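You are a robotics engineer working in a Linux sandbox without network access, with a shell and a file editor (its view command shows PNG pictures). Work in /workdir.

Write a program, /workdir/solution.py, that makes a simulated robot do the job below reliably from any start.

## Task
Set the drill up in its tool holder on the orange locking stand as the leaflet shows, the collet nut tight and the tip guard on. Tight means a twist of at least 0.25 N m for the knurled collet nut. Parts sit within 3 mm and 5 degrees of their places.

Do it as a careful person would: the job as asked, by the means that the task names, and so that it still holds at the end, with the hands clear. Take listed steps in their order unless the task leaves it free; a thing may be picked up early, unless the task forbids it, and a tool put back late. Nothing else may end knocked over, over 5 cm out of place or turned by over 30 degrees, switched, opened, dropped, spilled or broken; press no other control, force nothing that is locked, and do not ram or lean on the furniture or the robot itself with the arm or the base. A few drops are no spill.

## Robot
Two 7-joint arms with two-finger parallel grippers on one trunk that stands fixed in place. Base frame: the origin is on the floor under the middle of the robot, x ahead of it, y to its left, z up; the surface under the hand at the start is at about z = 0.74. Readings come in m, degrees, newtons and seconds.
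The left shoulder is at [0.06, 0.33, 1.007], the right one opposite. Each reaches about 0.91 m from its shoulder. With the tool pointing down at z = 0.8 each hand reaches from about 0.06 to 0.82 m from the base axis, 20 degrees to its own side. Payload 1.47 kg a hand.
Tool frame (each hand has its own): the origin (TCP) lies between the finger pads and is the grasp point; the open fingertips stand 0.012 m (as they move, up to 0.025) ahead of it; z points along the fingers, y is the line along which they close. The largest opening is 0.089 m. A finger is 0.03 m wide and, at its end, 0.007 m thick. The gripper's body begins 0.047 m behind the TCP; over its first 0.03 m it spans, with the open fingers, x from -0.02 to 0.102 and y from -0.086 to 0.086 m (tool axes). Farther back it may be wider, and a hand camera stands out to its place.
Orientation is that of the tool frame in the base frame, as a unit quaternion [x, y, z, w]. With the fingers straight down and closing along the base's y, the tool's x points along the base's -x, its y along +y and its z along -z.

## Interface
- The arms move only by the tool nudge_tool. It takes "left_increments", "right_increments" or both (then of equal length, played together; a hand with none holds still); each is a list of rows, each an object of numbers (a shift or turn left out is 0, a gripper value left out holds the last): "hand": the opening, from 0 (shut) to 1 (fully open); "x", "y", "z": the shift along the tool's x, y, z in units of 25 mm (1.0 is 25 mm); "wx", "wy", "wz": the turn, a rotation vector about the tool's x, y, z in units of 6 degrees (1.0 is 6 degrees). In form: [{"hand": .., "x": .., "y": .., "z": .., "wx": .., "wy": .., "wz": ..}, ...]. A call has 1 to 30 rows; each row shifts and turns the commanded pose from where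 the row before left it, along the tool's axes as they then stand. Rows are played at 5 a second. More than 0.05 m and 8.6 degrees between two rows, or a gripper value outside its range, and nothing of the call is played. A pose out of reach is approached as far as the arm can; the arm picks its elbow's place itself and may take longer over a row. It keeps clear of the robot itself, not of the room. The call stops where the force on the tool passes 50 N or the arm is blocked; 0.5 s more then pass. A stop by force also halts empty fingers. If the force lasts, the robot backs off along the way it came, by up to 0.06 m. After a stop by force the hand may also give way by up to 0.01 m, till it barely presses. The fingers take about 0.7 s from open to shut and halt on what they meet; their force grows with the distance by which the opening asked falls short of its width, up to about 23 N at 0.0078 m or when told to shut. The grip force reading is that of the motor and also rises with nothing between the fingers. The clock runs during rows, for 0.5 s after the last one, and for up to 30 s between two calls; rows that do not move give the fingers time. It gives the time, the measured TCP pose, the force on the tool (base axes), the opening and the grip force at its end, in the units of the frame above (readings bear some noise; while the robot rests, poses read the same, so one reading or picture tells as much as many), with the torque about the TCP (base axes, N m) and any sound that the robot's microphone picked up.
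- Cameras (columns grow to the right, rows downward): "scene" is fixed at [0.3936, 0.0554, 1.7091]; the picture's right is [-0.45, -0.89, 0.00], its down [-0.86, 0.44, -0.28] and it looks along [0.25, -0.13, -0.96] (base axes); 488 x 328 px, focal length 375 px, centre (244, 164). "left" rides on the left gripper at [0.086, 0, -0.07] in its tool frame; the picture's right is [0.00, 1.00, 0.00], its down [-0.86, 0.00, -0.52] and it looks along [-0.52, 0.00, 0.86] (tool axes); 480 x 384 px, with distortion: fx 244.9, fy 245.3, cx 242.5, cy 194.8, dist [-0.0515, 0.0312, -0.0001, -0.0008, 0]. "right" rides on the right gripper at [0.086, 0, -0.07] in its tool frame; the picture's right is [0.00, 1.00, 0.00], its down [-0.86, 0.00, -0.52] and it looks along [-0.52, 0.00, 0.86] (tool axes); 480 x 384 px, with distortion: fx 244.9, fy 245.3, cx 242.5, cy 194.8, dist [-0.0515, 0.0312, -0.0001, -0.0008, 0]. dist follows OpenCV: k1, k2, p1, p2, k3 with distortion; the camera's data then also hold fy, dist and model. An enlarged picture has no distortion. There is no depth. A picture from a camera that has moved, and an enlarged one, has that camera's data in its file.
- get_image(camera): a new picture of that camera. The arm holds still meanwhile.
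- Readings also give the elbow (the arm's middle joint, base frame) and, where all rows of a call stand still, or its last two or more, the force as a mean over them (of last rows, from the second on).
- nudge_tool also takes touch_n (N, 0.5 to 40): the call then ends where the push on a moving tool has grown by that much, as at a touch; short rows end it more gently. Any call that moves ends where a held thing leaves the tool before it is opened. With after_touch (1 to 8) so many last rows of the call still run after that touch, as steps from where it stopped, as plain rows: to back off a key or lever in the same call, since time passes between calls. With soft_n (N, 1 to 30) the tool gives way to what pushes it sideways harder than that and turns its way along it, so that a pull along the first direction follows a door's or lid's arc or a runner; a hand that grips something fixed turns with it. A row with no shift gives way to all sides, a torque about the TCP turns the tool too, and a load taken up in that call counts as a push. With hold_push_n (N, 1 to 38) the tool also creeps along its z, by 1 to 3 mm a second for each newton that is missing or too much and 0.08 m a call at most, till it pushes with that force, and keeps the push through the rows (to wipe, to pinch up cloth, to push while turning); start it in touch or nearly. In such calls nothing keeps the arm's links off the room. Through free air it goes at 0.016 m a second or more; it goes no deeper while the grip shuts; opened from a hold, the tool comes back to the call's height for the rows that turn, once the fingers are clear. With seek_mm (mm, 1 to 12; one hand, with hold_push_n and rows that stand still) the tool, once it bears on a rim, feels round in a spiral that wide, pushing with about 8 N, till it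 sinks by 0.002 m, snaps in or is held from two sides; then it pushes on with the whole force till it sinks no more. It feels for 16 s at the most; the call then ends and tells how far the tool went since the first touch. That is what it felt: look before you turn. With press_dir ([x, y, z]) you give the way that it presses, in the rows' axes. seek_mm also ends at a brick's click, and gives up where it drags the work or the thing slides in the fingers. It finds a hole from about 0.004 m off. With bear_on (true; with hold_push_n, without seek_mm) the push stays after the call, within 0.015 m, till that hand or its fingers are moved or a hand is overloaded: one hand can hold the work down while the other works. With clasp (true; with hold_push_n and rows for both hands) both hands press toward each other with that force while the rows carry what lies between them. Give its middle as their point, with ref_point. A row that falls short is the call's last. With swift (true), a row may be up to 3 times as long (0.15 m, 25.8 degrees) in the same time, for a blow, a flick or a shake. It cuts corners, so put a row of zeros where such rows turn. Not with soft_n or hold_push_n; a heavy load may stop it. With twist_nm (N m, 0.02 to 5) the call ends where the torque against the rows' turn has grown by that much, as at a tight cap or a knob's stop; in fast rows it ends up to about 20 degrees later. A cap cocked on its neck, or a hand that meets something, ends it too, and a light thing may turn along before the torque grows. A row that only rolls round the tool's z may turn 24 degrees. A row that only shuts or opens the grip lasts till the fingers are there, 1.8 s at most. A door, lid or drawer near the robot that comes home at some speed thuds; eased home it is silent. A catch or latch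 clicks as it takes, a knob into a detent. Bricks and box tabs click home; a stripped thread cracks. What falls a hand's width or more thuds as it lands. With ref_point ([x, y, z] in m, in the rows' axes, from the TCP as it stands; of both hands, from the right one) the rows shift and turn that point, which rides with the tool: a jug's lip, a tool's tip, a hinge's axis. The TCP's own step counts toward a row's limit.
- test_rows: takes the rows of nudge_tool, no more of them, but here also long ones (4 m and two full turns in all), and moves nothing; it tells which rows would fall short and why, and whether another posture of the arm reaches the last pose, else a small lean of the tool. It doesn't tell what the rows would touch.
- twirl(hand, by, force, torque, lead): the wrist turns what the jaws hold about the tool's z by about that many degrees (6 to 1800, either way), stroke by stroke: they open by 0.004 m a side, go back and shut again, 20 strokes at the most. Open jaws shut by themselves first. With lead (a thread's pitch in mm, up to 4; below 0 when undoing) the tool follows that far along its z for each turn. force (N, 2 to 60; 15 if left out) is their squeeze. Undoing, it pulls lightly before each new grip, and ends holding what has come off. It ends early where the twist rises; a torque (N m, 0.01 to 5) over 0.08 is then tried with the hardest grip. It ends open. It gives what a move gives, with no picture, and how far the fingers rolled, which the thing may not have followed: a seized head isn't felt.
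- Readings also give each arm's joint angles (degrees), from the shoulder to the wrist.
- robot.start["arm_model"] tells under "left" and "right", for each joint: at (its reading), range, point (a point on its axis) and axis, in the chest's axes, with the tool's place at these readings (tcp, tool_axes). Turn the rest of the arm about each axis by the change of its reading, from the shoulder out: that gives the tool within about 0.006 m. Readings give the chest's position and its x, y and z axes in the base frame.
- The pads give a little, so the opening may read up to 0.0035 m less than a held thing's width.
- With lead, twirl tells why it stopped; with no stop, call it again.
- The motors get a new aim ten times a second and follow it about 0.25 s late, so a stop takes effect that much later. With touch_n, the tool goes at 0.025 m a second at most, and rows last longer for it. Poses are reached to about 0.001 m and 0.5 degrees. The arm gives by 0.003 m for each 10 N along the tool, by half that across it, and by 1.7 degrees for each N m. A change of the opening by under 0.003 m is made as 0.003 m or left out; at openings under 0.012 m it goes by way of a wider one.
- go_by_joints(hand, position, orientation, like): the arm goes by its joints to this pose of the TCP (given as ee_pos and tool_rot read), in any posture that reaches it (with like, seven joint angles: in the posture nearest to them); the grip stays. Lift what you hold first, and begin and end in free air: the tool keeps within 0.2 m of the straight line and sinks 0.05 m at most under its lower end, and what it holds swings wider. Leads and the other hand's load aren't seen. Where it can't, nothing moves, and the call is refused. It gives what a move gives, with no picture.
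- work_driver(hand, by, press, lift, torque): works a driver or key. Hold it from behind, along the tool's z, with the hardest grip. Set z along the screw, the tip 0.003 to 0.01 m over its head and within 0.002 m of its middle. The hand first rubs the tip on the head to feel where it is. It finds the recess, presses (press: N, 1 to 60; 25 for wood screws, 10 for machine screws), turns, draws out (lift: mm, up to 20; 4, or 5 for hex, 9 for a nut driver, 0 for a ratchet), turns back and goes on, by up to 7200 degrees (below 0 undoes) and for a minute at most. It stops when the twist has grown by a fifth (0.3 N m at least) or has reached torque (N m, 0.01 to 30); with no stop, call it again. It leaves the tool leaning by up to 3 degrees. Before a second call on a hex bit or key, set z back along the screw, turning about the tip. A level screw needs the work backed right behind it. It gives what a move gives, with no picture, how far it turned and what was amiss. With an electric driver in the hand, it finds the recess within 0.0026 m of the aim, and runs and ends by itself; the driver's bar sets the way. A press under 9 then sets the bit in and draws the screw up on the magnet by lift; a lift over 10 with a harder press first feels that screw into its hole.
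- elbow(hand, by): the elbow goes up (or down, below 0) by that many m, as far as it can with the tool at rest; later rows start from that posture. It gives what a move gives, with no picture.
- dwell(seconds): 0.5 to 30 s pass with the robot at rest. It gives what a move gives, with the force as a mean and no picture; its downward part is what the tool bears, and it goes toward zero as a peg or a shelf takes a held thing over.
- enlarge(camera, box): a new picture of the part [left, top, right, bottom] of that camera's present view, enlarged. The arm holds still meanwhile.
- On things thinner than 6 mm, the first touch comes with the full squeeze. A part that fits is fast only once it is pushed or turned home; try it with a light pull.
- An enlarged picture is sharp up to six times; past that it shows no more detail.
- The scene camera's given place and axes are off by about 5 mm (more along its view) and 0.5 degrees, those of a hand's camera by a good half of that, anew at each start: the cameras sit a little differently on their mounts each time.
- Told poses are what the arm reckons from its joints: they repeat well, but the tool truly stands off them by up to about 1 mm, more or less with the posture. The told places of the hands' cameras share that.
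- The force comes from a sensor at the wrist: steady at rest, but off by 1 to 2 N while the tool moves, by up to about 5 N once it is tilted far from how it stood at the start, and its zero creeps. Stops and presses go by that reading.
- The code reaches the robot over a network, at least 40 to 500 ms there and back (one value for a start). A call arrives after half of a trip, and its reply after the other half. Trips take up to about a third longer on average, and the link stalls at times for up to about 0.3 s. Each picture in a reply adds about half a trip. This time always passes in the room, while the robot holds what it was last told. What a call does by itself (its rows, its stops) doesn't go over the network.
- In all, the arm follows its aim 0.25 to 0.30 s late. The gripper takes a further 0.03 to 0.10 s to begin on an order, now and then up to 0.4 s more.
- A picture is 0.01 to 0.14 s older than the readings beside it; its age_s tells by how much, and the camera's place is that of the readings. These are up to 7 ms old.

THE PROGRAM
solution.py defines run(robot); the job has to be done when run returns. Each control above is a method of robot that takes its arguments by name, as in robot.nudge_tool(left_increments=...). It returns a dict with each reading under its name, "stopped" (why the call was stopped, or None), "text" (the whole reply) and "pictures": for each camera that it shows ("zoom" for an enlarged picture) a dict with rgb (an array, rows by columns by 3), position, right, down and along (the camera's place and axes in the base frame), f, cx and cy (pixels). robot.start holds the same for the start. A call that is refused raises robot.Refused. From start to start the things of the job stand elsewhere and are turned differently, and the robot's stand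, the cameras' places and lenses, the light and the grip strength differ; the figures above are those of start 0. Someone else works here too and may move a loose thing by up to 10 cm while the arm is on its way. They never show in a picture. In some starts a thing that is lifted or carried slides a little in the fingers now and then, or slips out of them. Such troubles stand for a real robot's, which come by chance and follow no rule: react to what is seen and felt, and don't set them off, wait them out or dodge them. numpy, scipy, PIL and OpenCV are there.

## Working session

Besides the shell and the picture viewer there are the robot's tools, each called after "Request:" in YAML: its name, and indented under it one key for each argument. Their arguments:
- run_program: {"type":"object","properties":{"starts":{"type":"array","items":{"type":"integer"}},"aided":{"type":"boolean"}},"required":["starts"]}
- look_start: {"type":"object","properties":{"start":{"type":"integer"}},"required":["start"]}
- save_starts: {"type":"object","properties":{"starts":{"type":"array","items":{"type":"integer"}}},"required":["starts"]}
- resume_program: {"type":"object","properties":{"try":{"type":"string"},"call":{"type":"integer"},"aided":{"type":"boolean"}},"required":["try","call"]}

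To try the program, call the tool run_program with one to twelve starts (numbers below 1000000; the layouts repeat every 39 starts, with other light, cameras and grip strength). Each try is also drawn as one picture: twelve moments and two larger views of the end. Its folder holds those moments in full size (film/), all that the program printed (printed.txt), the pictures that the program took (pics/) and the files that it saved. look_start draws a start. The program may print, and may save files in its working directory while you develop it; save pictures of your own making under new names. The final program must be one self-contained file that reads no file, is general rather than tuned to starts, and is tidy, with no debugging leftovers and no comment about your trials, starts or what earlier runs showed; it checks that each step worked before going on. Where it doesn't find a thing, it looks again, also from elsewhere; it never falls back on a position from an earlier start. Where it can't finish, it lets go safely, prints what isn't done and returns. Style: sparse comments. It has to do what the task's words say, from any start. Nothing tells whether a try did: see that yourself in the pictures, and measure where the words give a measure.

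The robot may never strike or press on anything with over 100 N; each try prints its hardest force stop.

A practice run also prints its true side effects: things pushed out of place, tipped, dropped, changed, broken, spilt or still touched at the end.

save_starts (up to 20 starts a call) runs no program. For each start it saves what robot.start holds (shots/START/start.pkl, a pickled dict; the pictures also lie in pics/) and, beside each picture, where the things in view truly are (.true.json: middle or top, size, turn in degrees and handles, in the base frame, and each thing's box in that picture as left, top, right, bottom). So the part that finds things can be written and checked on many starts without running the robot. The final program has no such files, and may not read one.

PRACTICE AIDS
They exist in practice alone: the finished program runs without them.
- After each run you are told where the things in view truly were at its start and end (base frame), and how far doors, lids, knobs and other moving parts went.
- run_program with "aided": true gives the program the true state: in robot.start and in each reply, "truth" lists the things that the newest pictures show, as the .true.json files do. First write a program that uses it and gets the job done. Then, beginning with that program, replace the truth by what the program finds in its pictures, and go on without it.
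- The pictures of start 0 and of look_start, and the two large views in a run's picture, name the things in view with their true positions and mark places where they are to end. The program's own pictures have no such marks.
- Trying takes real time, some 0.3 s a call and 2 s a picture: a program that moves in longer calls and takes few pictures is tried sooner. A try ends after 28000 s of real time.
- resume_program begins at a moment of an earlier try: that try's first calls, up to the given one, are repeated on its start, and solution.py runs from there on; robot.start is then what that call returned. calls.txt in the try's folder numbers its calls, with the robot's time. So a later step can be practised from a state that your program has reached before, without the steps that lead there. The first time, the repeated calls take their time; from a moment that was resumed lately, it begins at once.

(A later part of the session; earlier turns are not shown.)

Request:
run_program:
  starts: [0,1,2,3,4,5,6,7,9,10,11,12]
  aided: true

```text
start 0: the program ran to its end; ended at 1027 s after 853 calls; force stops 0; side effects: none; picture: runs/012_start0/film.png
truly, at the start (base frame, m): tool holder middle [0.694, -0.041, 0.762], turned 179.0 degrees; marking ring middle [0.788, 0.125, 0.746], turned -124.0 degrees; collet middle [0.566, -0.145, 0.76], turned 95.0 degrees; drill bit middle [0.74, -0.125, 0.786], turned 180.0 degrees; tip guard middle [0.559, -0.002, 0.764], turned -60.0 degrees; knurled collet nut middle [0.56, -0.081, 0.753], turned -148.0 degrees
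truly, at the end (base frame, m): tool holder middle [0.404, 0.093, 0.762], turned 120.0 degrees; marking ring middle [0.788, 0.125, 0.746], turned -124.0 degrees; collet middle [0.566, -0.145, 0.76], turned 95.0 degrees; drill bit middle [0.74, -0.125, 0.786], turned 180.0 degrees; tip guard middle [0.559, -0.002, 0.764], turned -60.0 degrees; knurled collet nut middle [0.56, -0.081, 0.753], turned -148.0 degrees
the right arm has no free way; trying again
the tool holder could not be made out; trying again
the tool holder could not be made out; trying again
the tool holder could not be made out; trying again
the tool holder could not be made out; trying again
Not done: fit the tool holder, fit the marking ring, fit the collet, fit the drill, fit the collet nut, tighten the nut, fit the tip guard real 2093 s

start 1: the program ran to its end; ended at 573 s after 331 calls; force stops 0; side effects: none; picture: runs/012_start1/film.png
truly, at the start (base frame, m): tool holder middle [0.63, 0.193, 0.762], turned -175.0 degrees; marking ring middle [0.641, 0.365, 0.746], turned -32.0 degrees; collet middle [0.694, 0.171, 0.76], turned 124.0 degrees; drill bit middle [0.69, -0.075, 0.786], turned -180.0 degrees; tip guard middle [0.528, 0.119, 0.764], turned -86.0 degrees; knurled collet nut middle [0.446, 0.122, 0.753], turned -29.0 degrees
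truly, at the end (base frame, m): tool holder middle [0.409, -0.05, 0.759], turned -127.0 degrees; marking ring middle [0.641, 0.365, 0.746], turned -32.0 degrees; collet middle [0.694, 0.171, 0.76], turned 124.0 degrees; drill bit middle [0.69, -0.075, 0.786], turned -180.0 degrees; tip guard middle [0.528, 0.119, 0.764], turned -86.0 degrees; knurled collet nut middle [0.446, 0.122, 0.753], turned -29.0 degrees
the left arm has no free way; trying again
the tool holder is not to be seen; trying again
the tool holder is not to be seen; trying again
the tool holder is not to be seen; trying again
the tool holder is not to be seen; trying again
Not done: fit the tool holder, fit the marking ring, fit the collet, fit the drill, fit the collet nut, tighten the nut, fit the tip guard real 1554 s

start 2: the program ran to its end; ended at 708 s after 436 calls; force stops 0; side effects: none; picture: runs/012_start2/film.png
truly, at the start (base frame, m): tool holder middle [0.653, 0.005, 0.762], turned -60.0 degrees; marking ring middle [0.361, 0.174, 0.746], turned -27.0 degrees; collet middle [0.666, 0.179, 0.76], turned -37.0 degrees; drill bit middle [0.64, -0.225, 0.786], turned 180.0 degrees; tip guard middle [0.549, -0.19, 0.764], turned 27.0 degrees; knurled collet nut middle [0.417, -0.157, 0.753], turned -16.0 degrees
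truly, at the end (base frame, m): tool holder middle [0.689, 0.041, 0.759], turned -66.0 degrees; marking ring middle [0.361, 0.174, 0.746], turned -27.0 degrees; collet middle [0.666, 0.179, 0.76], turned -37.0 degrees; drill bit middle [0.64, -0.225, 0.786], turned 180.0 degrees; tip guard middle [0.549, -0.19, 0.764], turned 27.0 degrees; knurled collet nut middle [0.417, -0.157, 0.753], turned -16.0 degrees
the tool holder left the fingers; trying again
the tool holder is not to be seen; trying again
the tool holder is not to be seen; trying again
the tool holder is not to be seen; trying again
the tool holder is not to be seen; trying again
Not done: fit the tool holder, fit the marking ring, fit the collet, fit the drill, fit the collet nut, tighten the nut, fit the tip guard real 1759 s

start 3: the program ran to its end; ended at 581 s after 258 calls; force stops 0; side effects: none; picture: runs/012_start3/film.png
truly, at the start (base frame, m): tool holder middle [0.538, 0.06, 0.762], turned -91.0 degrees; marking ring middle [0.62, 0.337, 0.746], turned -20.0 degrees; collet middle [0.418, 0.163, 0.76], turned -72.0 degrees; drill bit middle [0.69, -0.125, 0.786], turned 180.0 degrees; tip guard middle [0.634, -0.11, 0.764], turned 172.0 degrees; knurled collet nut middle [0.836, -0.215, 0.753], turned 150.0 degrees
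truly, at the end (base frame, m): tool holder middle [0.63, 0.05, 0.809], turned -89.0 degrees; marking ring middle [0.63, 0.049, 0.844], turned -47.0 degrees; collet middle [0.63, 0.05, 0.864], turned -76.0 degrees; drill bit middle [0.63, 0.05, 0.886], turned -157.0 degrees; tip guard middle [0.63, 0.05, 0.912], turned -152.0 degrees; knurled collet nut middle [0.63, 0.05, 0.875], turned 158.0 degrees
The drill is set up. real 1173 s

start 4: the program ran to its end; ended at 581 s after 340 calls; force stops 0; side effects: none; picture: runs/012_start4/film.png
truly, at the start (base frame, m): tool holder middle [0.611, 0.187, 0.762], turned 171.0 degrees; marking ring middle [0.429, -0.008, 0.746], turned -173.0 degrees; collet middle [0.497, 0.068, 0.76], turned -51.0 degrees; drill bit middle [0.64, -0.225, 0.786], turned 180.0 degrees; tip guard middle [0.495, -0.133, 0.764], turned 70.0 degrees; knurled collet nut middle [0.58, -0.177, 0.753], turned 76.0 degrees; leaflet middle [0.831, -0.04, 0.873], turned -91.0 degrees
truly, at the end (base frame, m): tool holder middle [0.58, -0.05, 0.809], turned -89.0 degrees; marking ring middle [0.58, -0.051, 0.844], turned 177.0 degrees; collet middle [0.581, -0.051, 0.864], turned -58.0 degrees; drill bit middle [0.581, -0.051, 0.886], turned -160.0 degrees; tip guard middle [0.581, -0.051, 0.912], turned 90.0 degrees; knurled collet nut middle [0.58, -0.05, 0.875], turned 107.0 degrees
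the collet nut left the fingers; trying again
the collet nut left the fingers; trying again
the collet nut left the fingers; trying again
The drill is set up. real 1226 s

start 5: the program ran to its end; ended at 512 s after 203 calls; force stops 0; side effects: none; picture: runs/012_start5/film.png
truly, at the start (base frame, m): tool holder middle [0.729, -0.09, 0.762], turned 89.0 degrees; marking ring middle [0.697, 0.229, 0.746], turned 17.0 degrees; collet middle [0.516, 0.282, 0.76], turned 123.0 degrees; drill bit middle [0.69, -0.175, 0.786], turned 180.0 degrees; tip guard middle [0.589, -0.096, 0.764], turned 138.0 degrees; knurled collet nut middle [0.516, -0.158, 0.753], turned 4.0 degrees
truly, at the end (base frame, m): tool holder middle [0.63, 0.0, 0.809], turned 89.0 degrees; marking ring middle [0.63, 0.0, 0.844], turned -4.0 degrees; collet middle [0.63, 0.0, 0.864], turned 107.0 degrees; drill bit middle [0.63, 0.0, 0.886], turned -162.0 degrees; tip guard middle [0.63, 0.0, 0.912], turned 69.0 degrees; knurled collet nut middle [0.63, 0.0, 0.875], turned -11.0 degrees
The drill is set up. real 1024 s

start 6: the program ran to its end; ended at 475 s after 227 calls; force stops 0; side effects: none; picture: runs/012_start6/film.png
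truly, at the start (base frame, m): tool holder middle [0.586, 0.155, 0.762], turned -171.0 degrees; marking ring middle [0.504, 0.111, 0.746], turned -114.0 degrees; collet middle [0.569, -0.025, 0.76], turned -33.0 degrees; drill bit middle [0.69, -0.125, 0.786], turned 180.0 degrees; tip guard middle [0.624, -0.054, 0.764], turned 62.0 degrees; knurled collet nut middle [0.733, 0.004, 0.753], turned -82.0 degrees
truly, at the end (base frame, m): tool holder middle [0.63, 0.049, 0.809], turned -89.0 degrees; marking ring middle [0.63, 0.049, 0.844], turned -93.0 degrees; collet middle [0.63, 0.049, 0.864], turned -49.0 degrees; drill bit middle [0.63, 0.049, 0.886], turned -158.0 degrees; tip guard middle [0.63, 0.049, 0.912], turned 72.0 degrees; knurled collet nut middle [0.63, 0.049, 0.875], turned -112.0 degrees
The drill is set up. real 1001 s

start 7: the program ran to its end; ended at 631 s after 312 calls; force stops 0; side effects: none; picture: runs/012_start7/film.png
truly, at the start (base frame, m): tool holder middle [0.507, -0.004, 0.762], turned -129.0 degrees; marking ring middle [0.437, 0.32, 0.746], turned 132.0 degrees; collet middle [0.442, -0.008, 0.76], turned 108.0 degrees; drill bit middle [0.64, -0.075, 0.786], turned -180.0 degrees; tip guard middle [0.822, -0.083, 0.764], turned 72.0 degrees; knurled collet nut middle [0.511, 0.138, 0.753], turned -34.0 degrees
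truly, at the end (base frame, m): tool holder middle [0.58, 0.1, 0.809], turned 91.0 degrees; marking ring middle [0.58, 0.1, 0.844], turned 105.0 degrees; collet middle [0.58, 0.1, 0.864], turned 128.0 degrees; drill bit middle [0.58, 0.1, 0.886], turned -158.0 degrees; tip guard middle [0.58, 0.1, 0.912], turned 91.0 degrees; knurled collet nut middle [0.58, 0.1, 0.875], turned -96.0 degrees
the tool holder cannot be put down the way it is held; trying again
the left hand was stopped: stopped in row 2 (left hand): the force on the tool changed by as much as was asked; the commanded pose now lies on the row's line, as far along as the tool got; trying again
the tool holder left the fingers; trying again
The drill is set up. real 1285 s

start 9: the program ran to its end; ended at 494 s after 205 calls; force stops 0; side effects: none; picture: runs/012_start9/film.png
truly, at the start (base frame, m): tool holder middle [0.658, 0.132, 0.762], turned 14.0 degrees; marking ring middle [0.42, -0.038, 0.746], turned 115.0 degrees; collet middle [0.583, -0.262, 0.76], turned 88.0 degrees; drill bit middle [0.69, -0.275, 0.786], turned 180.0 degrees; tip guard middle [0.545, -0.017, 0.764], turned 1.0 degrees; knurled collet nut middle [0.828, -0.394, 0.753], turned 89.0 degrees
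truly, at the end (base frame, m): tool holder middle [0.63, -0.1, 0.809], turned -90.0 degrees; marking ring middle [0.63, -0.1, 0.844], turned 100.0 degrees; collet middle [0.63, -0.1, 0.864], turned 91.0 degrees; drill bit middle [0.631, -0.1, 0.886], turned -168.0 degrees; tip guard middle [0.631, -0.1, 0.912], turned -9.0 degrees; knurled collet nut middle [0.63, -0.1, 0.875], turned 66.0 degrees
The drill is set up. real 1138 s

start 10: the program ran to its end; ended at 856 s after 477 calls; force stops 0; side effects: none; picture: runs/012_start10/film.png
truly, at the start (base frame, m): tool holder middle [0.456, -0.113, 0.762], turned 119.0 degrees; marking ring middle [0.567, 0.173, 0.746], turned 47.0 degrees; collet middle [0.598, 0.294, 0.76], turned -139.0 degrees; drill bit middle [0.69, -0.275, 0.786], turned 180.0 degrees; tip guard middle [0.717, -0.194, 0.764], turned 156.0 degrees; knurled collet nut middle [0.546, 0.091, 0.753], turned -7.0 degrees
truly, at the end (base frame, m): tool holder middle [0.396, -0.097, 0.759], turned -40.0 degrees; marking ring middle [0.567, 0.173, 0.746], turned 47.0 degrees; collet middle [0.598, 0.294, 0.76], turned -139.0 degrees; drill bit middle [0.69, -0.275, 0.786], turned 180.0 degrees; tip guard middle [0.717, -0.194, 0.764], turned 156.0 degrees; knurled collet nut middle [0.546, 0.091, 0.753], turned -7.0 degrees
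the tool holder is not seen in the fingers; trying again
the tool holder is not to be seen; trying again
the tool holder is not to be seen; trying again
the tool holder is not to be seen; trying again
the tool holder is not to be seen; trying again
Not done: fit the tool holder, fit the marking ring, fit the collet, fit the drill, fit the collet nut, tighten the nut, fit the tip guard real 2046 s

start 11: the program ran to its end; ended at 525 s after 227 calls; force stops 0; side effects: none; picture: runs/012_start11/film.png
truly, at the start (base frame, m): tool holder middle [0.532, 0.216, 0.762], turned -117.0 degrees; marking ring middle [0.446, -0.002, 0.746], turned 102.0 degrees; collet middle [0.585, -0.152, 0.76], turned -46.0 degrees; drill bit middle [0.64, -0.225, 0.786], turned 180.0 degrees; tip guard middle [0.427, -0.121, 0.764], turned -58.0 degrees; knurled collet nut middle [0.481, -0.21, 0.753], turned 53.0 degrees
truly, at the end (base frame, m): tool holder middle [0.58, -0.051, 0.809], turned -90.0 degrees; marking ring middle [0.58, -0.051, 0.844], turned 93.0 degrees; collet middle [0.58, -0.05, 0.864], turned -44.0 degrees; drill bit middle [0.58, -0.05, 0.886], turned -161.0 degrees; tip guard middle [0.58, -0.051, 0.912], turned -58.0 degrees; knurled collet nut middle [0.58, -0.051, 0.875], turned 40.0 degrees
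the left arm has no free way; trying again
The drill is set up. real 1117 s

start 12: the program ran to its end; ended at 515 s after 238 calls; force stops 0; side effects: none; picture: runs/012_start12/film.png
truly, at the start (base frame, m): tool holder middle [0.451, 0.179, 0.762], turned 21.0 degrees; marking ring middle [0.52, 0.053, 0.746], turned 138.0 degrees; collet middle [0.689, 0.305, 0.76], turned -39.0 degrees; drill bit middle [0.69, -0.125, 0.786], turned -180.0 degrees; tip guard middle [0.675, -0.05, 0.764], turned 77.0 degrees; knurled collet nut middle [0.719, 0.199, 0.753], turned -127.0 degrees
truly, at the end (base frame, m): tool holder middle [0.63, 0.05, 0.809], turned -89.0 degrees; marking ring middle [0.63, 0.05, 0.844], turned 121.0 degrees; collet middle [0.63, 0.05, 0.864], turned -71.0 degrees; drill bit middle [0.63, 0.05, 0.886], turned -158.0 degrees; tip guard middle [0.631, 0.05, 0.912], turned 57.0 degrees; knurled collet nut middle [0.63, 0.05, 0.875], turned -157.0 degrees
the marking ring left the fingers; trying again
The drill is set up. real 1057 s
```

```bash
cd /workdir; cat > lg.sh <<'E'
#!/bin/bash
# lg.sh run from to
awk -F'[[ ]' -v a=$2 -v b=$3 '$2>=a && $2<=b' /workdir/runs/$1/log.txt | sed 's/stopped in row \([0-9]*\) ([a-z ]*): the force on the tool changed by as much as was asked.*/TOUCH/; s/TRUTH err/E/; s/  */ /g; s/install>//' | cut -c1-${4:-170}
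E
chmod +x lg.sh; for n in 0 1; do echo == $n; ./lg.sh 012_start$n 0 75 | grep -v "fit refine" | head -48; done
```

```text
== 0
[1 t2] go_by l [ 468.3 137.7 1117.4] F [-0.1, 0.3, -0.2] w88.8 
[2 t5] go_by l [ 551.8 189.9 1120.6] F [0.2, 0.7, 0.1] w88.8 
[3 t7] go_by r [ 465.2 -197.1 1140.4] F [0.0, -0.4, 0.0] w88.8 
[4 t10] go_by r [ 551. -190.5 1119.7] F [0.4, -0.4, 0.0] w88.8 
[11 t11] VIEW 1 survey left lens [ 85.7 0.2 -70. ]
[11 t11] fit look_round 1 None [ 548.8 187.3 1125.2] d [-0.2 -2.5 -1.2] 0.0deg q0.67 
[11 t11] VIEW 2 survey left lens [ 86.4 -2.3 -71. ]
[18 t14] VIEW 3 survey right lens [ 86.9 -0.5 -69.8]
[18 t14] fit look_round 3 None [ 551.3 -190.9 1127.4] d [ 3.4 -0.4 1.7] 0.0deg q0.64 
[18 t14] VIEW 4 survey right lens [ 83.1 -0.9 -69.7]
[18 t14] FIND leaflet [1012.6 -15.7 832.6] [0.5 0. 0.9] 45.7s
[18 t14] FIND orange stand [680.1 50. 783. ] [0. 0. 1.] 27.5s
[18 t14] FIND blue stand [679.8 219.9 779. ] [0. 0. 1.] 9.4s
[18 t14] FIND drill rack [ 737.6 -151.1 754.5] [0. 0. 1.] 55.2s
[18 t14] FIND tool holder [694.1 -39.9 761.5] [-1. 0. 0.] E [ 0.1 1.1 -0.5] tilt 90 est 90.0 74.6s
[18 t14] FIND collet nut [559.4 -81.4 753. ] [0. 0. 1.] E [-0.6 -0.4 0. ] tilt 0 est 0.0 6.7s
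[18 t14] FIND marking ring [788.1 125. 746. ] [0. 0. 1.] E [0.1 0. 0. ] tilt 0 est 0.0 3.4s
[18 t14] FIND tip guard [559.5 -1.4 764. ] [0. 0. 1.] E [0.5 0.6 0. ] tilt 0 est 0.0 3.5s
[18 t14] FIND collet [ 565.6 -145.1 760. ] [0. 0. 1.] E [-0.4 -0.1 0. ] tilt 0 est 0.0 14.0s
[18 t14] PLAN tool holder right cost 9.6/2.5 lean 80 tip [ 7.9 -0. 18.6] yaw 175 open 58 39.5s
[19 t46] go_by l [ 349.5 430. 1069.9] F [0.1, 0.0, 0.3] w88.8 
[20 t49] go_by r [ 625.6 -130.8 955.6] F [0.2, -0.5, 0.1] w88.8 
[21 t51] go_by r [652.2 -64.2 831.6] F [-0.3, 0.3, 0.8] w88.8 
[22 t52] nudge r [652.1 -64.2 830.4] F [-0.2, 0.2, 0.9] w57.9 
[24 t53] VIEW 5 take>look_closely right lens [ 83.1 -0.9 -69.7]
[24 t53] PLAN tool holder right cost 9.6/2.6 lean 80 tip [ 7.9 -0. 18.6] yaw 175 open 58 0.1s
[25 t55] nudge r [651. -64.9 831.2] F [-0.2, 0.2, 0.9] w57.9 
[26 t57] nudge r [658.3 -52.3 794.4] F [0.0, 0.7, 0.9] w57.9 {'touch_n': 4} 
[27 t59] nudge r [662.3 -46. 776.3] F [0.1, 0.6, 0.6] w57.9 {'touch_n': 4} 
[28 t60] nudge r [662.1 -45.9 776. ] F [-0.1, 0.7, 0.8] w57.9 {'touch_n': 4} 
[29 t62] nudge r [662.1 -45.9 776.1] F [-0.4, 0.3, 0.7] w45.9 
[30 t64] nudge r [662.1 -45.7 885.7] F [0.0, 0.3, -4.8] w45.9 
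[30 t64] STATION cost 2.5 [674.3 34.8 840.7] fall 0.0 [ 15. 76. -7. 62. -67. -65. 42.]
[31 t67] go_by r [811.6 -52.1 923.5] F [0.1, 0.9, -3.8] w45.9 
[32 t67] REFUSED go_by_joints it found no way there; nothing moved
[33 t69] nudge r [812. -51.7 953. ] F [0.0, 0.9, -4.2] w45.9 {'touch_n': 5} 
[34 t69] REFUSED go_by_joints it found no way there; nothing moved
[35 t71] nudge r [811.1 -50.9 983.1] F [-0.1, 1.0, -3.9] w45.9 {'touch_n': 5} 
[36 t71] REFUSED go_by_joints it found no way there; nothing moved
[37 t73] nudge r [ 811.1 -50.9 1013.2] F [0.4, 1.0, -4.2] w45.9 {'touch_n': 5} 
[37 t73] TROUBLE insert>travel the right arm has no free way
[38 t74] nudge l [ 349.9 430.2 1110. ] F [0.2, 0.2, 0.1] w88.8 
[39 t77] nudge r [ 811.1 -51.5 1123.3] F [-0.1, 1.2, -4.3] w45.9 
[39 t77] STATION cost 1.0 [384.1 117. 776.2] fall 0.0 [ 56. 27. 2. 119. -43. 28. -24.]
[40 t78] go_by r [579.9 143.9 927.2] F [0.3, 1.2, -4.8] w45.9 
[41 t80] go_by r [383.5 116.8 826.1] F [0.8, -0.1, -4.8] w45.9 
[43 t81] VIEW 6 recover>set_down right lens [ 83.1 -0.9 -69.7]
[43 t81] fit measure_load 6 HOLDER [404.3 92.2 811.1] d [ 0.4 -0.2 -0.7] 0.2deg q0.51 E [ 0.3 0.2 -0.9] tilt 90 est 89.8
== 1
[1 t2] go_by r [ 474.9 -125. 1113.8] F [-0.3, 0.4, -0.5] w88.8 
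[2 t5] go_by r [ 551.2 -189.8 1120.3] F [0.0, 0.8, -0.8] w88.8 
[3 t7] go_by l [ 450.9 218.6 1141. ] F [0.1, 0.4, -0.2] w88.8 
[4 t10] go_by l [ 551.1 189.8 1120.2] F [0.5, 0.4, -0.2] w88.8 
[11 t11] VIEW 1 survey left lens [ 86.4 -0.3 -69.5]
[11 t11] fit look_round 1 None [ 548.6 188.6 1129.8] d [ 0.6 -0.8 3.3] 0.0deg q0.65 
[11 t11] VIEW 2 survey left lens [ 84.4 -1.1 -66.7]
[18 t15] VIEW 3 survey right lens [ 86.3 0.6 -69.7]
[18 t15] fit look_round 3 None [ 550.2 -192. 1126.4] d [ 1.9 -2.2 0.2] 0.0deg q0.67 
[18 t15] VIEW 4 survey right lens [ 84.5 -1.6 -70.3]
[18 t15] FIND leaflet [934.4 126.7 832.6] [ 0.4 -0.1 0.9] 40.2s
[18 t15] FIND orange stand [628.6 100.6 783. ] [0. 0. 1.] 25.1s
[18 t15] FIND blue stand [626.7 268.6 779. ] [0. 0. 1.] 9.3s
[18 t15] FIND drill rack [688.7 -99.1 754.5] [0. 0. 1.] 49.1s
[18 t15] FIND tool holder [627.4 192.1 761.5] [-1. -0.1 0. ] E [-2.6 -0.9 -0.5] tilt 90 est 90.0 86.8s
[18 t15] FIND collet nut [443.2 121.6 753. ] [0. 0. 1.] E [-2.8 -0.4 0. ] tilt 0 est 0.0 6.2s
[18 t15] FIND marking ring [637.4 363.3 746. ] [0. 0. 1.] E [-3.6 -1.7 0. ] tilt 0 est 0.0 2.7s
[18 t15] FIND tip guard [526.8 119.4 764. ] [0. 0. 1.] E [-1.2 0.4 0. ] tilt 0 est 0.0 3.6s
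[18 t15] FIND collet [690. 170.4 760. ] [0. 0. 1.] E [-4. -0.6 0. ] tilt 0 est 0.0 15.3s
[18 t15] PLAN tool holder left cost 12.1/2.3 lean 70 tip [ 4.2 -0. 15.5] yaw -168 open 58 47.1s
[19 t48] go_by r [ 349.3 -430.1 1070.5] F [-0.2, -0.2, 0.5] w88.8 
[20 t50] go_by l [ 546.6 178. 1016.1] F [0.7, -0.2, -0.2] w88.8 
[21 t53] go_by l [529.1 223.1 920.4] F [0.3, -0.3, 0.0] w88.8 
[22 t54] go_by l [573.2 213. 830.7] F [0.6, -0.6, 0.1] w88.8 
[23 t56] nudge l [573.1 212.8 830.7] F [0.6, -0.8, 0.3] w58.0 
[25 t57] VIEW 5 take>look_closely left lens [ 84.4 -1.1 -66.7]
[25 t57] PLAN tool holder left cost 12.1/2.3 lean 70 tip [ 4.2 -0. 15.5] yaw -168 open 58 0.1s
[26 t59] nudge l [575.4 213.6 831.4] F [0.7, -0.5, 0.0] w58.0 
[27 t61] nudge l [589.8 203.1 795.2] F [0.8, -0.5, -0.2] w58.0 {'touch_n': 4} 
[28 t63] nudge l [597.5 197. 778.1] F [0.8, -0.6, -0.1] w58.0 {'touch_n': 4} 
[29 t64] nudge l [597.4 196.6 778.3] F [0.4, -0.5, 0.0] w46.0 
[30 t67] nudge l [596.3 196.2 887.9] F [0.7, -0.4, -5.3] w46.0 
[30 t67] STATION cost 3.5 [623.6 118.1 841.4] fall 0.0 [ 6. 59. -14. 91. -79. -74. 34.]
[31 t71] go_by l [ 770.5 215.5 1002.1] F [1.4, 0.0, -5.0] w45.2 
[32 t71] REFUSED go_by_joints it found no way there; nothing moved
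[33 t74] nudge l [ 770.5 215.9 1032.3] F [1.3, 0.1, -4.7] w45.2 {'touch_n': 5} 
[34 t74] REFUSED go_by_joints it found no way there; nothing moved
[35 t76] nudge l [ 770. 216.2 1062.5] F [1.6, 0.1, -4.8] w45.2 {'touch_n': 5} 
[36 t76] REFUSED go_by_joints it found no way there; nothing moved
[37 t78] nudge l [ 770.2 215.8 1092.3] F [1.6, 0.3, -5.1] w45.2 {'touch_n': 5} 
[37 t78] TROUBLE insert>travel the left arm has no free way
[38 t81] nudge l [ 770.3 215. 1202.1] F [1.6, 0.6, -4.8] w45.2 
[38 t81] STATION cost 1.0 [383. -77.2 778.2] fall 0.0 [ 57. 25. 2. 121. -50. 38. -16.]
[39 t83] go_by l [603.8 -29.2 972.4] F [0.6, 0.6, -5.6] w45.2 
[40 t86] go_by l [383. -77.2 827.9] F [0.5, 0.5, -5.8] w45.2 
[42 t87] VIEW 6 recover>set_down left lens [ 84.4 -1.1 -66.7]
[42 t87] fit measure_load 6 HOLDER [402.7 -51.8 815.9] d [-1.5 0.6 4.2] 1.1deg q0.17 E [-6.3 8.2 24.9] tilt 48 est 88.9
[43 t89] nudge l [383. -77.1 792.5] F [0.3, 0.7, -4.4] w45.2 {'touch_n': 5} 
```

```bash
cd /workdir && for n in 2 7 10; do echo == $n; ./lg.sh 012_start$n 19 62 | grep -v "fit refine.*\(STAND\|RACK\|LEAF\|NUT\|GUARD\|RING\|COLLET\|DRILL\)" | head -42; done
```

```text
== 2
[19 t48] go_by l [ 350. 430.4 1069.8] F [0.1, 0.2, 0.1] w88.8 
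[20 t50] go_by r [ 652.6 -107.4 1002.5] F [0.1, 0.3, 0.2] w88.8 
[21 t52] go_by r [685.4 -51.7 826.5] F [0.0, 0.1, 0.0] w88.8 
[22 t53] nudge r [685.6 -51.7 826.3] F [0.2, 0.2, 0.0] w58.0 
[24 t54] VIEW 5 take>look_closely right lens [ 86.4 -1.3 -71. ]
[24 t54] fit refine 5 HOLDER [661.5 4.5 761.5] d [ 9.3 -1. 0. ] 0.5deg q0.11 E [-29.5 -33.5 -0.5] tilt 90 est 90.0
[25 t57] go_by r [ 652.8 -111.2 1002.9] F [0.0, 0.1, 0.3] w58.0 
[26 t59] go_by r [ 551.6 -191.1 1119.3] F [0.1, -0.6, 0.2] w58.0 
[27 t61] nudge r [ 551.7 -191.1 1119.4] F [0.2, -0.4, 0.2] w88.8 
[28 t63] go_by l [ 550.9 189.3 1118.8] F [0.1, 0.4, -0.2] w88.8 
[35 t65] VIEW 6 take>look_closely>survey left lens [ 87.4 -1. -70.9]
[42 t68] VIEW 7 take>look_closely>survey right lens [ 86.4 -1.3 -71. ]
[42 t68] FIND tool holder [690.5 38.8 761.5] [ 0.4 -0.9 0. ] E [-0.5 0.8 -0.5] tilt 90 est 90.0 11.9s
[42 t68] PLAN tool holder right cost 9.6/3.3 lean 60 tip [ 6.9 -0. 16. ] yaw -63 open 58 0.0s
[43 t82] go_by l [ 351.5 429.5 1069.8] F [-0.2, 0.6, -0.1] w88.8 
[44 t84] go_by r [650.4 -98.3 998.2] F [0.4, -0.3, 0.4] w88.8 
[45 t86] go_by r [703.4 -26.6 825.4] F [0.3, -0.4, 0.4] w88.8 
[46 t87] nudge r [703.5 -26.8 825.8] F [0.3, -0.3, 0.1] w58.0 
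[48 t88] VIEW 8 take>look_closely right lens [ 86.4 -1.3 -71. ]
[48 t88] fit refine 8 HOLDER [692.2 37.5 761.5] d [ 1.6 -1.2 0. ] 0.0deg q0.51 E [ 1.2 -0.5 -0.5] tilt 90 est 90.0
[49 t91] go_by r [650.5 -96.4 997.6] F [0.3, -0.5, 0.1] w58.0 
[50 t93] go_by r [ 552.1 -191.9 1118.6] F [0.3, -0.5, 0.1] w58.0 
[51 t95] nudge r [ 551.5 -191.8 1118.7] F [0.5, -0.4, 0.3] w88.8 
[52 t97] go_by l [ 550.9 190.4 1118.9] F [0.0, -0.1, -0.2] w88.8 
[59 t98] VIEW 9 take>look_closely>survey left lens [ 87.4 -1. -70.9]
== 7
[19 t48] go_by l [ 351.3 429.2 1069.4] F [-0.1, 0.0, 0.1] w88.8 
[20 t51] go_by r [503.2 -50.8 830.8] F [0.2, -0.1, -1.4] w88.8 
[21 t52] nudge r [503.3 -50.8 830.9] F [0.3, -0.1, -1.4] w52.0 
[23 t53] VIEW 5 take>look_closely right lens [ 84. 2.9 -67.1]
[23 t53] fit refine 5 HOLDER [507.7 -2.2 761.5] d [-1.6 -0. 0. ] 0.4deg q0.51 E [ 0.7 1.8 -0.5] tilt 90 est 90.0
[23 t53] PLAN tool holder left cost 13.4/4.6 lean 90 tip [ 8. -0. 17.] yaw -129 open 52 18.5s
[24 t70] go_by r [ 486.9 -255.4 978.6] F [0.5, 0.4, -0.9] w52.0 
[25 t72] go_by r [ 350.2 -430. 1070. ] F [0.6, 0.3, -0.1] w52.0 
[26 t74] go_by l [ 524.5 241.6 1015.5] F [0.4, -0.1, 0.2] w88.8 
[27 t76] go_by l [512.2 -39.6 831.8] F [0.2, 0.0, 0.5] w88.8 
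[28 t78] nudge l [511.3 -38.1 832. ] F [0.3, -0.1, 0.3] w52.0 
[30 t79] VIEW 6 take>look_closely left lens [ 89.4 -3.3 -72.2]
[30 t79] fit refine 6 HOLDER [508.2 -3.3 761.5] d [ 0.5 -1.1 0. ] 0.1deg q0.51 E [ 1.2 0.7 -0.5] tilt 90 est 90.0
[30 t79] PLAN tool holder left cost 13.6/4.8 lean 90 tip [ 8. -0. 17.] yaw -129 open 52 0.1s
[31 t80] nudge l [512. -39.4 832.9] F [0.0, -0.2, 0.2] w52.0 
[32 t83] nudge l [501.7 -30.4 794.1] F [0.4, -0.1, 0.6] w52.0 {'touch_n': 4} 
[33 t84] nudge l [496.4 -26.6 776. ] F [-0.1, -0.1, 0.4] w52.0 {'touch_n': 4} 
[34 t86] nudge l [496. -26.8 776.4] F [-0.3, -0.1, 0.4] w45.6 
[35 t88] nudge l [495.6 -26.6 886. ] F [0.3, -0.2, -5.7] w45.6 
[35 t88] STATION cost 4.7 [575.3 86.4 835.4] fall 0.0 [ 56. 69. -10. 65. -61. 107. 135.]
[36 t92] go_by l [538. 72.4 896.1] F [0.0, 0.4, -5.0] w45.6 
[37 t95] go_by l [ 575.3 86.3 1020.4] F [0.4, 0.5, -4.5] w45.6 
[38 t96] go_by l [575.6 86.8 930.1] F [-0.1, 0.3, -4.8] w45.6 
[40 t97] VIEW 7 insert>aim left lens [ 89.4 -3.3 -72.2]
[40 t97] fit measure_load 7 HOLDER [581.2 101.8 905.2] d [0.2 0.5 0.5] 0.6deg q0.46 E [1.2 0.8 1.2] tilt 0 est 0.6
[40 t97] fit measure_stand 7 STAND [582.5 101.1 783. ] d [ 1.7 -0.1 0. ] 1.4deg q0.34 
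[41 t99] nudge l [577. 84.9 909.6] F [0.1, 0.7, -4.7] w45.6 {'touch_n': 5} 
[42 t100] nudge l [576.9 86. 909.8] F [0.4, 0.7, -4.8] w45.6 {'touch_n': 5} 
[44 t101] VIEW 8 insert>aim left lens [ 89.4 -3.3 -72.2]
[44 t101] fit measure_load 8 HOLDER [582.1 101.2 884. ] d [ 0. 0.1 -0.2] 0.2deg q0.48 E [1.1 0.2 1. ] tilt 0 est 0.3
[44 t101] fit measure_stand 8 STAND [581.9 101.9 783. ] d [-0.5 0.8 0. ] 0.1deg q0.29 
[45 t102] nudge l [576.9 85.8 910. ] F [-0.2, 0.4, -4.6] w45.6 {'touch_n': 5} 
[46 t103] nudge l [577. 87.1 910.9] F [-0.1, 0.7, -4.7] w45.6 {'touch_n': 5} 
[47 t104] nudge l [575.9 86.9 909.5] F [0.0, 0.5, -5.1] w45.6 {'touch_n': 5} 
[48 t105] nudge l [577. 86.1 910.7] F [0.0, 0.6, -5.0] w45.6 {'touch_n': 5} 
[50 t106] VIEW 9 insert>aim left lens [ 89.4 -3.3 -72.2]
[50 t106] fit measure_load 9 HOLDER [582.3 101.7 884.7] d [ 0. 0.1 -0.1] 0.0deg q0.47 E [0.3 0.7 0.7] tilt 0 est 0.1
[50 t106] fit measure_stand 9 STAND [581.9 101.8 783. ] d [-0. -0.1 0. ] 0.8deg q0.29 
[50 t106] STATION cost 5.0 [576.8 86.2 835.4] fall 0.0 [ 55. 71. -10. 61. -60. 109. 134.]
[51 t108] nudge l [577.1 86.2 901.1] F [0.1, 0.6, -4.7] w45.6 {'touch_n': 8} 
[52 t110] nudge l [577. 86.7 883.8] F [0.1, 0.3, -4.7] w45.6 {'touch_n': 8} 
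[53 t112] nudge l [576.6 86.2 866.7] F [0.4, 0.6, -4.7] w45.6 {'touch_n': 8} 
== 10
[19 t49] go_by l [ 350.2 430.2 1069.8] F [0.1, 0.0, -0.1] w88.8 
[20 t51] go_by r [424.4 -53.6 826. ] F [0.9, -0.6, 0.9] w88.8 
[21 t53] nudge r [424.5 -53.7 826.1] F [1.0, -0.7, 0.6] w58.0 
[23 t54] VIEW 5 take>look_closely right lens [ 88.7 3.5 -71.1]
[23 t54] fit refine 5 HOLDER [ 455.2 -113.3 761.5] d [-1.2 -1.3 0. ] 0.1deg q0.57 E [-0.8 -0.3 -0.5] tilt 90 est 90.0
[23 t54] PLAN tool holder right cost 7.2/0.9 lean 60 tip [ 6.9 -0. 16. ] yaw 118 open 58 0.5s
[24 t56] nudge r [423.9 -55.6 827.5] F [0.9, -0.6, 0.3] w58.0 
[25 t58] nudge r [433.9 -73. 791.7] F [0.6, -0.7, 0.6] w58.0 {'touch_n': 4} 
[26 t60] nudge r [438.3 -81.4 775.4] F [0.6, -0.5, 0.8] w58.0 {'touch_n': 4} 
[27 t61] nudge r [438.3 -81.1 775.4] F [0.2, -1.0, 3.5] w46.0 
[28 t64] nudge r [436.9 -81. 885.4] F [0.7, -0.9, -4.9] w46.0 
[28 t64] STATION cost 2.6 [ 627.7 -114. 845.9] fall 0.0 [ -8. 39. 14. 99. 62. 62. -129.]
[29 t66] go_by r [477.5 -82.2 898.4] F [-0.5, 0.1, -5.3] w46.0 
[30 t68] go_by r [ 627.4 -113.6 1030.7] F [-1.0, 1.5, -5.1] w46.0 
[31 t69] go_by r [ 627.9 -113.2 940.9] F [-0.9, 1.4, -5.1] w46.0 
[33 t70] VIEW 6 insert>aim right lens [ 88.7 3.5 -71.1]
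[33 t70] fit measure_load 6 HOLDER [627.3 -99.2 901.8] d [-0. 0.6 -2.1] 0.6deg q0.29 E [-0.7 -5.2 -2.2] tilt 16 est 0.6
[33 t70] fit measure_stand 6 STAND [ 628.8 -100. 783. ] d [1.5 0. 0. ] 0.9deg q0.46 
[34 t72] nudge r [ 629. -114.8 925.2] F [-1.6, 1.0, -1.3] w46.0 {'touch_n': 5} 
[35 t73] nudge r [ 628.9 -114.6 925.3] F [-1.6, 0.5, 1.9] w46.0 {'touch_n': 5} 
[36 t74] nudge r [ 628.8 -114.8 925.2] F [-1.7, -0.4, 4.4] w46.0 {'touch_n': 5} 
[37 t75] nudge r [ 629.2 -115.1 925.1] F [-1.3, -0.6, 5.3] w46.0 {'touch_n': 5} 
[39 t76] VIEW 7 insert>aim right lens [ 88.7 3.5 -71.1]
[39 t76] fit measure_load 7 HOLDER [629.2 -99.7 886.4] d [-0. 1.5 -0. ] 1.8deg q0.26 E [ 0.2 -3.7 -2.6] tilt 16 est 1.7
[39 t76] TROUBLE insert>aim the tool holder is not seen in the fingers
[40 t79] nudge l [ 349.9 430.2 1110.4] F [-0.1, 0.0, -0.1] w88.8 
[41 t82] nudge r [ 629.6 -113.3 1031. ] F [-0.9, 1.5, -5.3] w46.0 
[41 t82] STATION cost 0.8 [ 423.1 -119.4 775.6] fall 0.0 [ 15. 21. 3. 125. 31. 55. 36.]
[42 t84] go_by r [530.2 -97.4 911.1] F [-0.9, 1.0, -5.5] w46.0 
[43 t86] go_by r [ 423.3 -119.5 825.7] F [-0.5, 0.2, -5.6] w46.0 
[45 t88] VIEW 8 recover>set_down right lens [ 88.7 3.5 -71.1]
[45 t88] fit measure_load 8 HOLDER [393.8 -94.9 813.5] d [ 0.1 -0.1 2.3] 1.4deg q0.26 E [-2.2 2.1 7.5] tilt 73 est 88.5
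[46 t90] nudge r [ 422.4 -118.9 790.7] F [-0.5, 0.2, -5.6] w46.0 {'touch_n': 5} 
[47 t93] nudge r [ 424. -119.5 777.7] F [-0.4, 0.2, -3.6] w46.0 {'touch_n': 3} TOUCH
[48 t94] nudge r [ 424.1 -119.4 777.8] F [-0.7, 0.3, -0.2] w57.6 
[49 t96] nudge r [ 446.8 -140.1 829.3] F [-0.7, 0.3, -0.2] w57.6 
[49 t96] PLAN tool holder right cost 7.1/0.8 lean 60 tip [ 6.9 -0. 16. ] yaw -34 open 58 9.4s
[50 t105] go_by l [ 349.7 430.3 1069.9] F [0.1, 0.1, 0.2] w88.8 
[51 t106] go_by r [ 437.7 -146. 825.5] F [-0.5, 0.5, 0.0] w57.6 
[53 t107] VIEW 9 take>look_closely right lens [ 88.7 3.5 -71.1]
[53 t107] fit refine 9 HOLDER [388.3 -87.8 761.5] d [-6.2 6.7 0. ] 2.0deg q0.31 E [-7.7 9.2 2.5] tilt 77 est 90.2
[54 t110] go_by r [ 549.6 -186.3 1118.7] F [0.2, -0.1, 0.5] w57.6 
```

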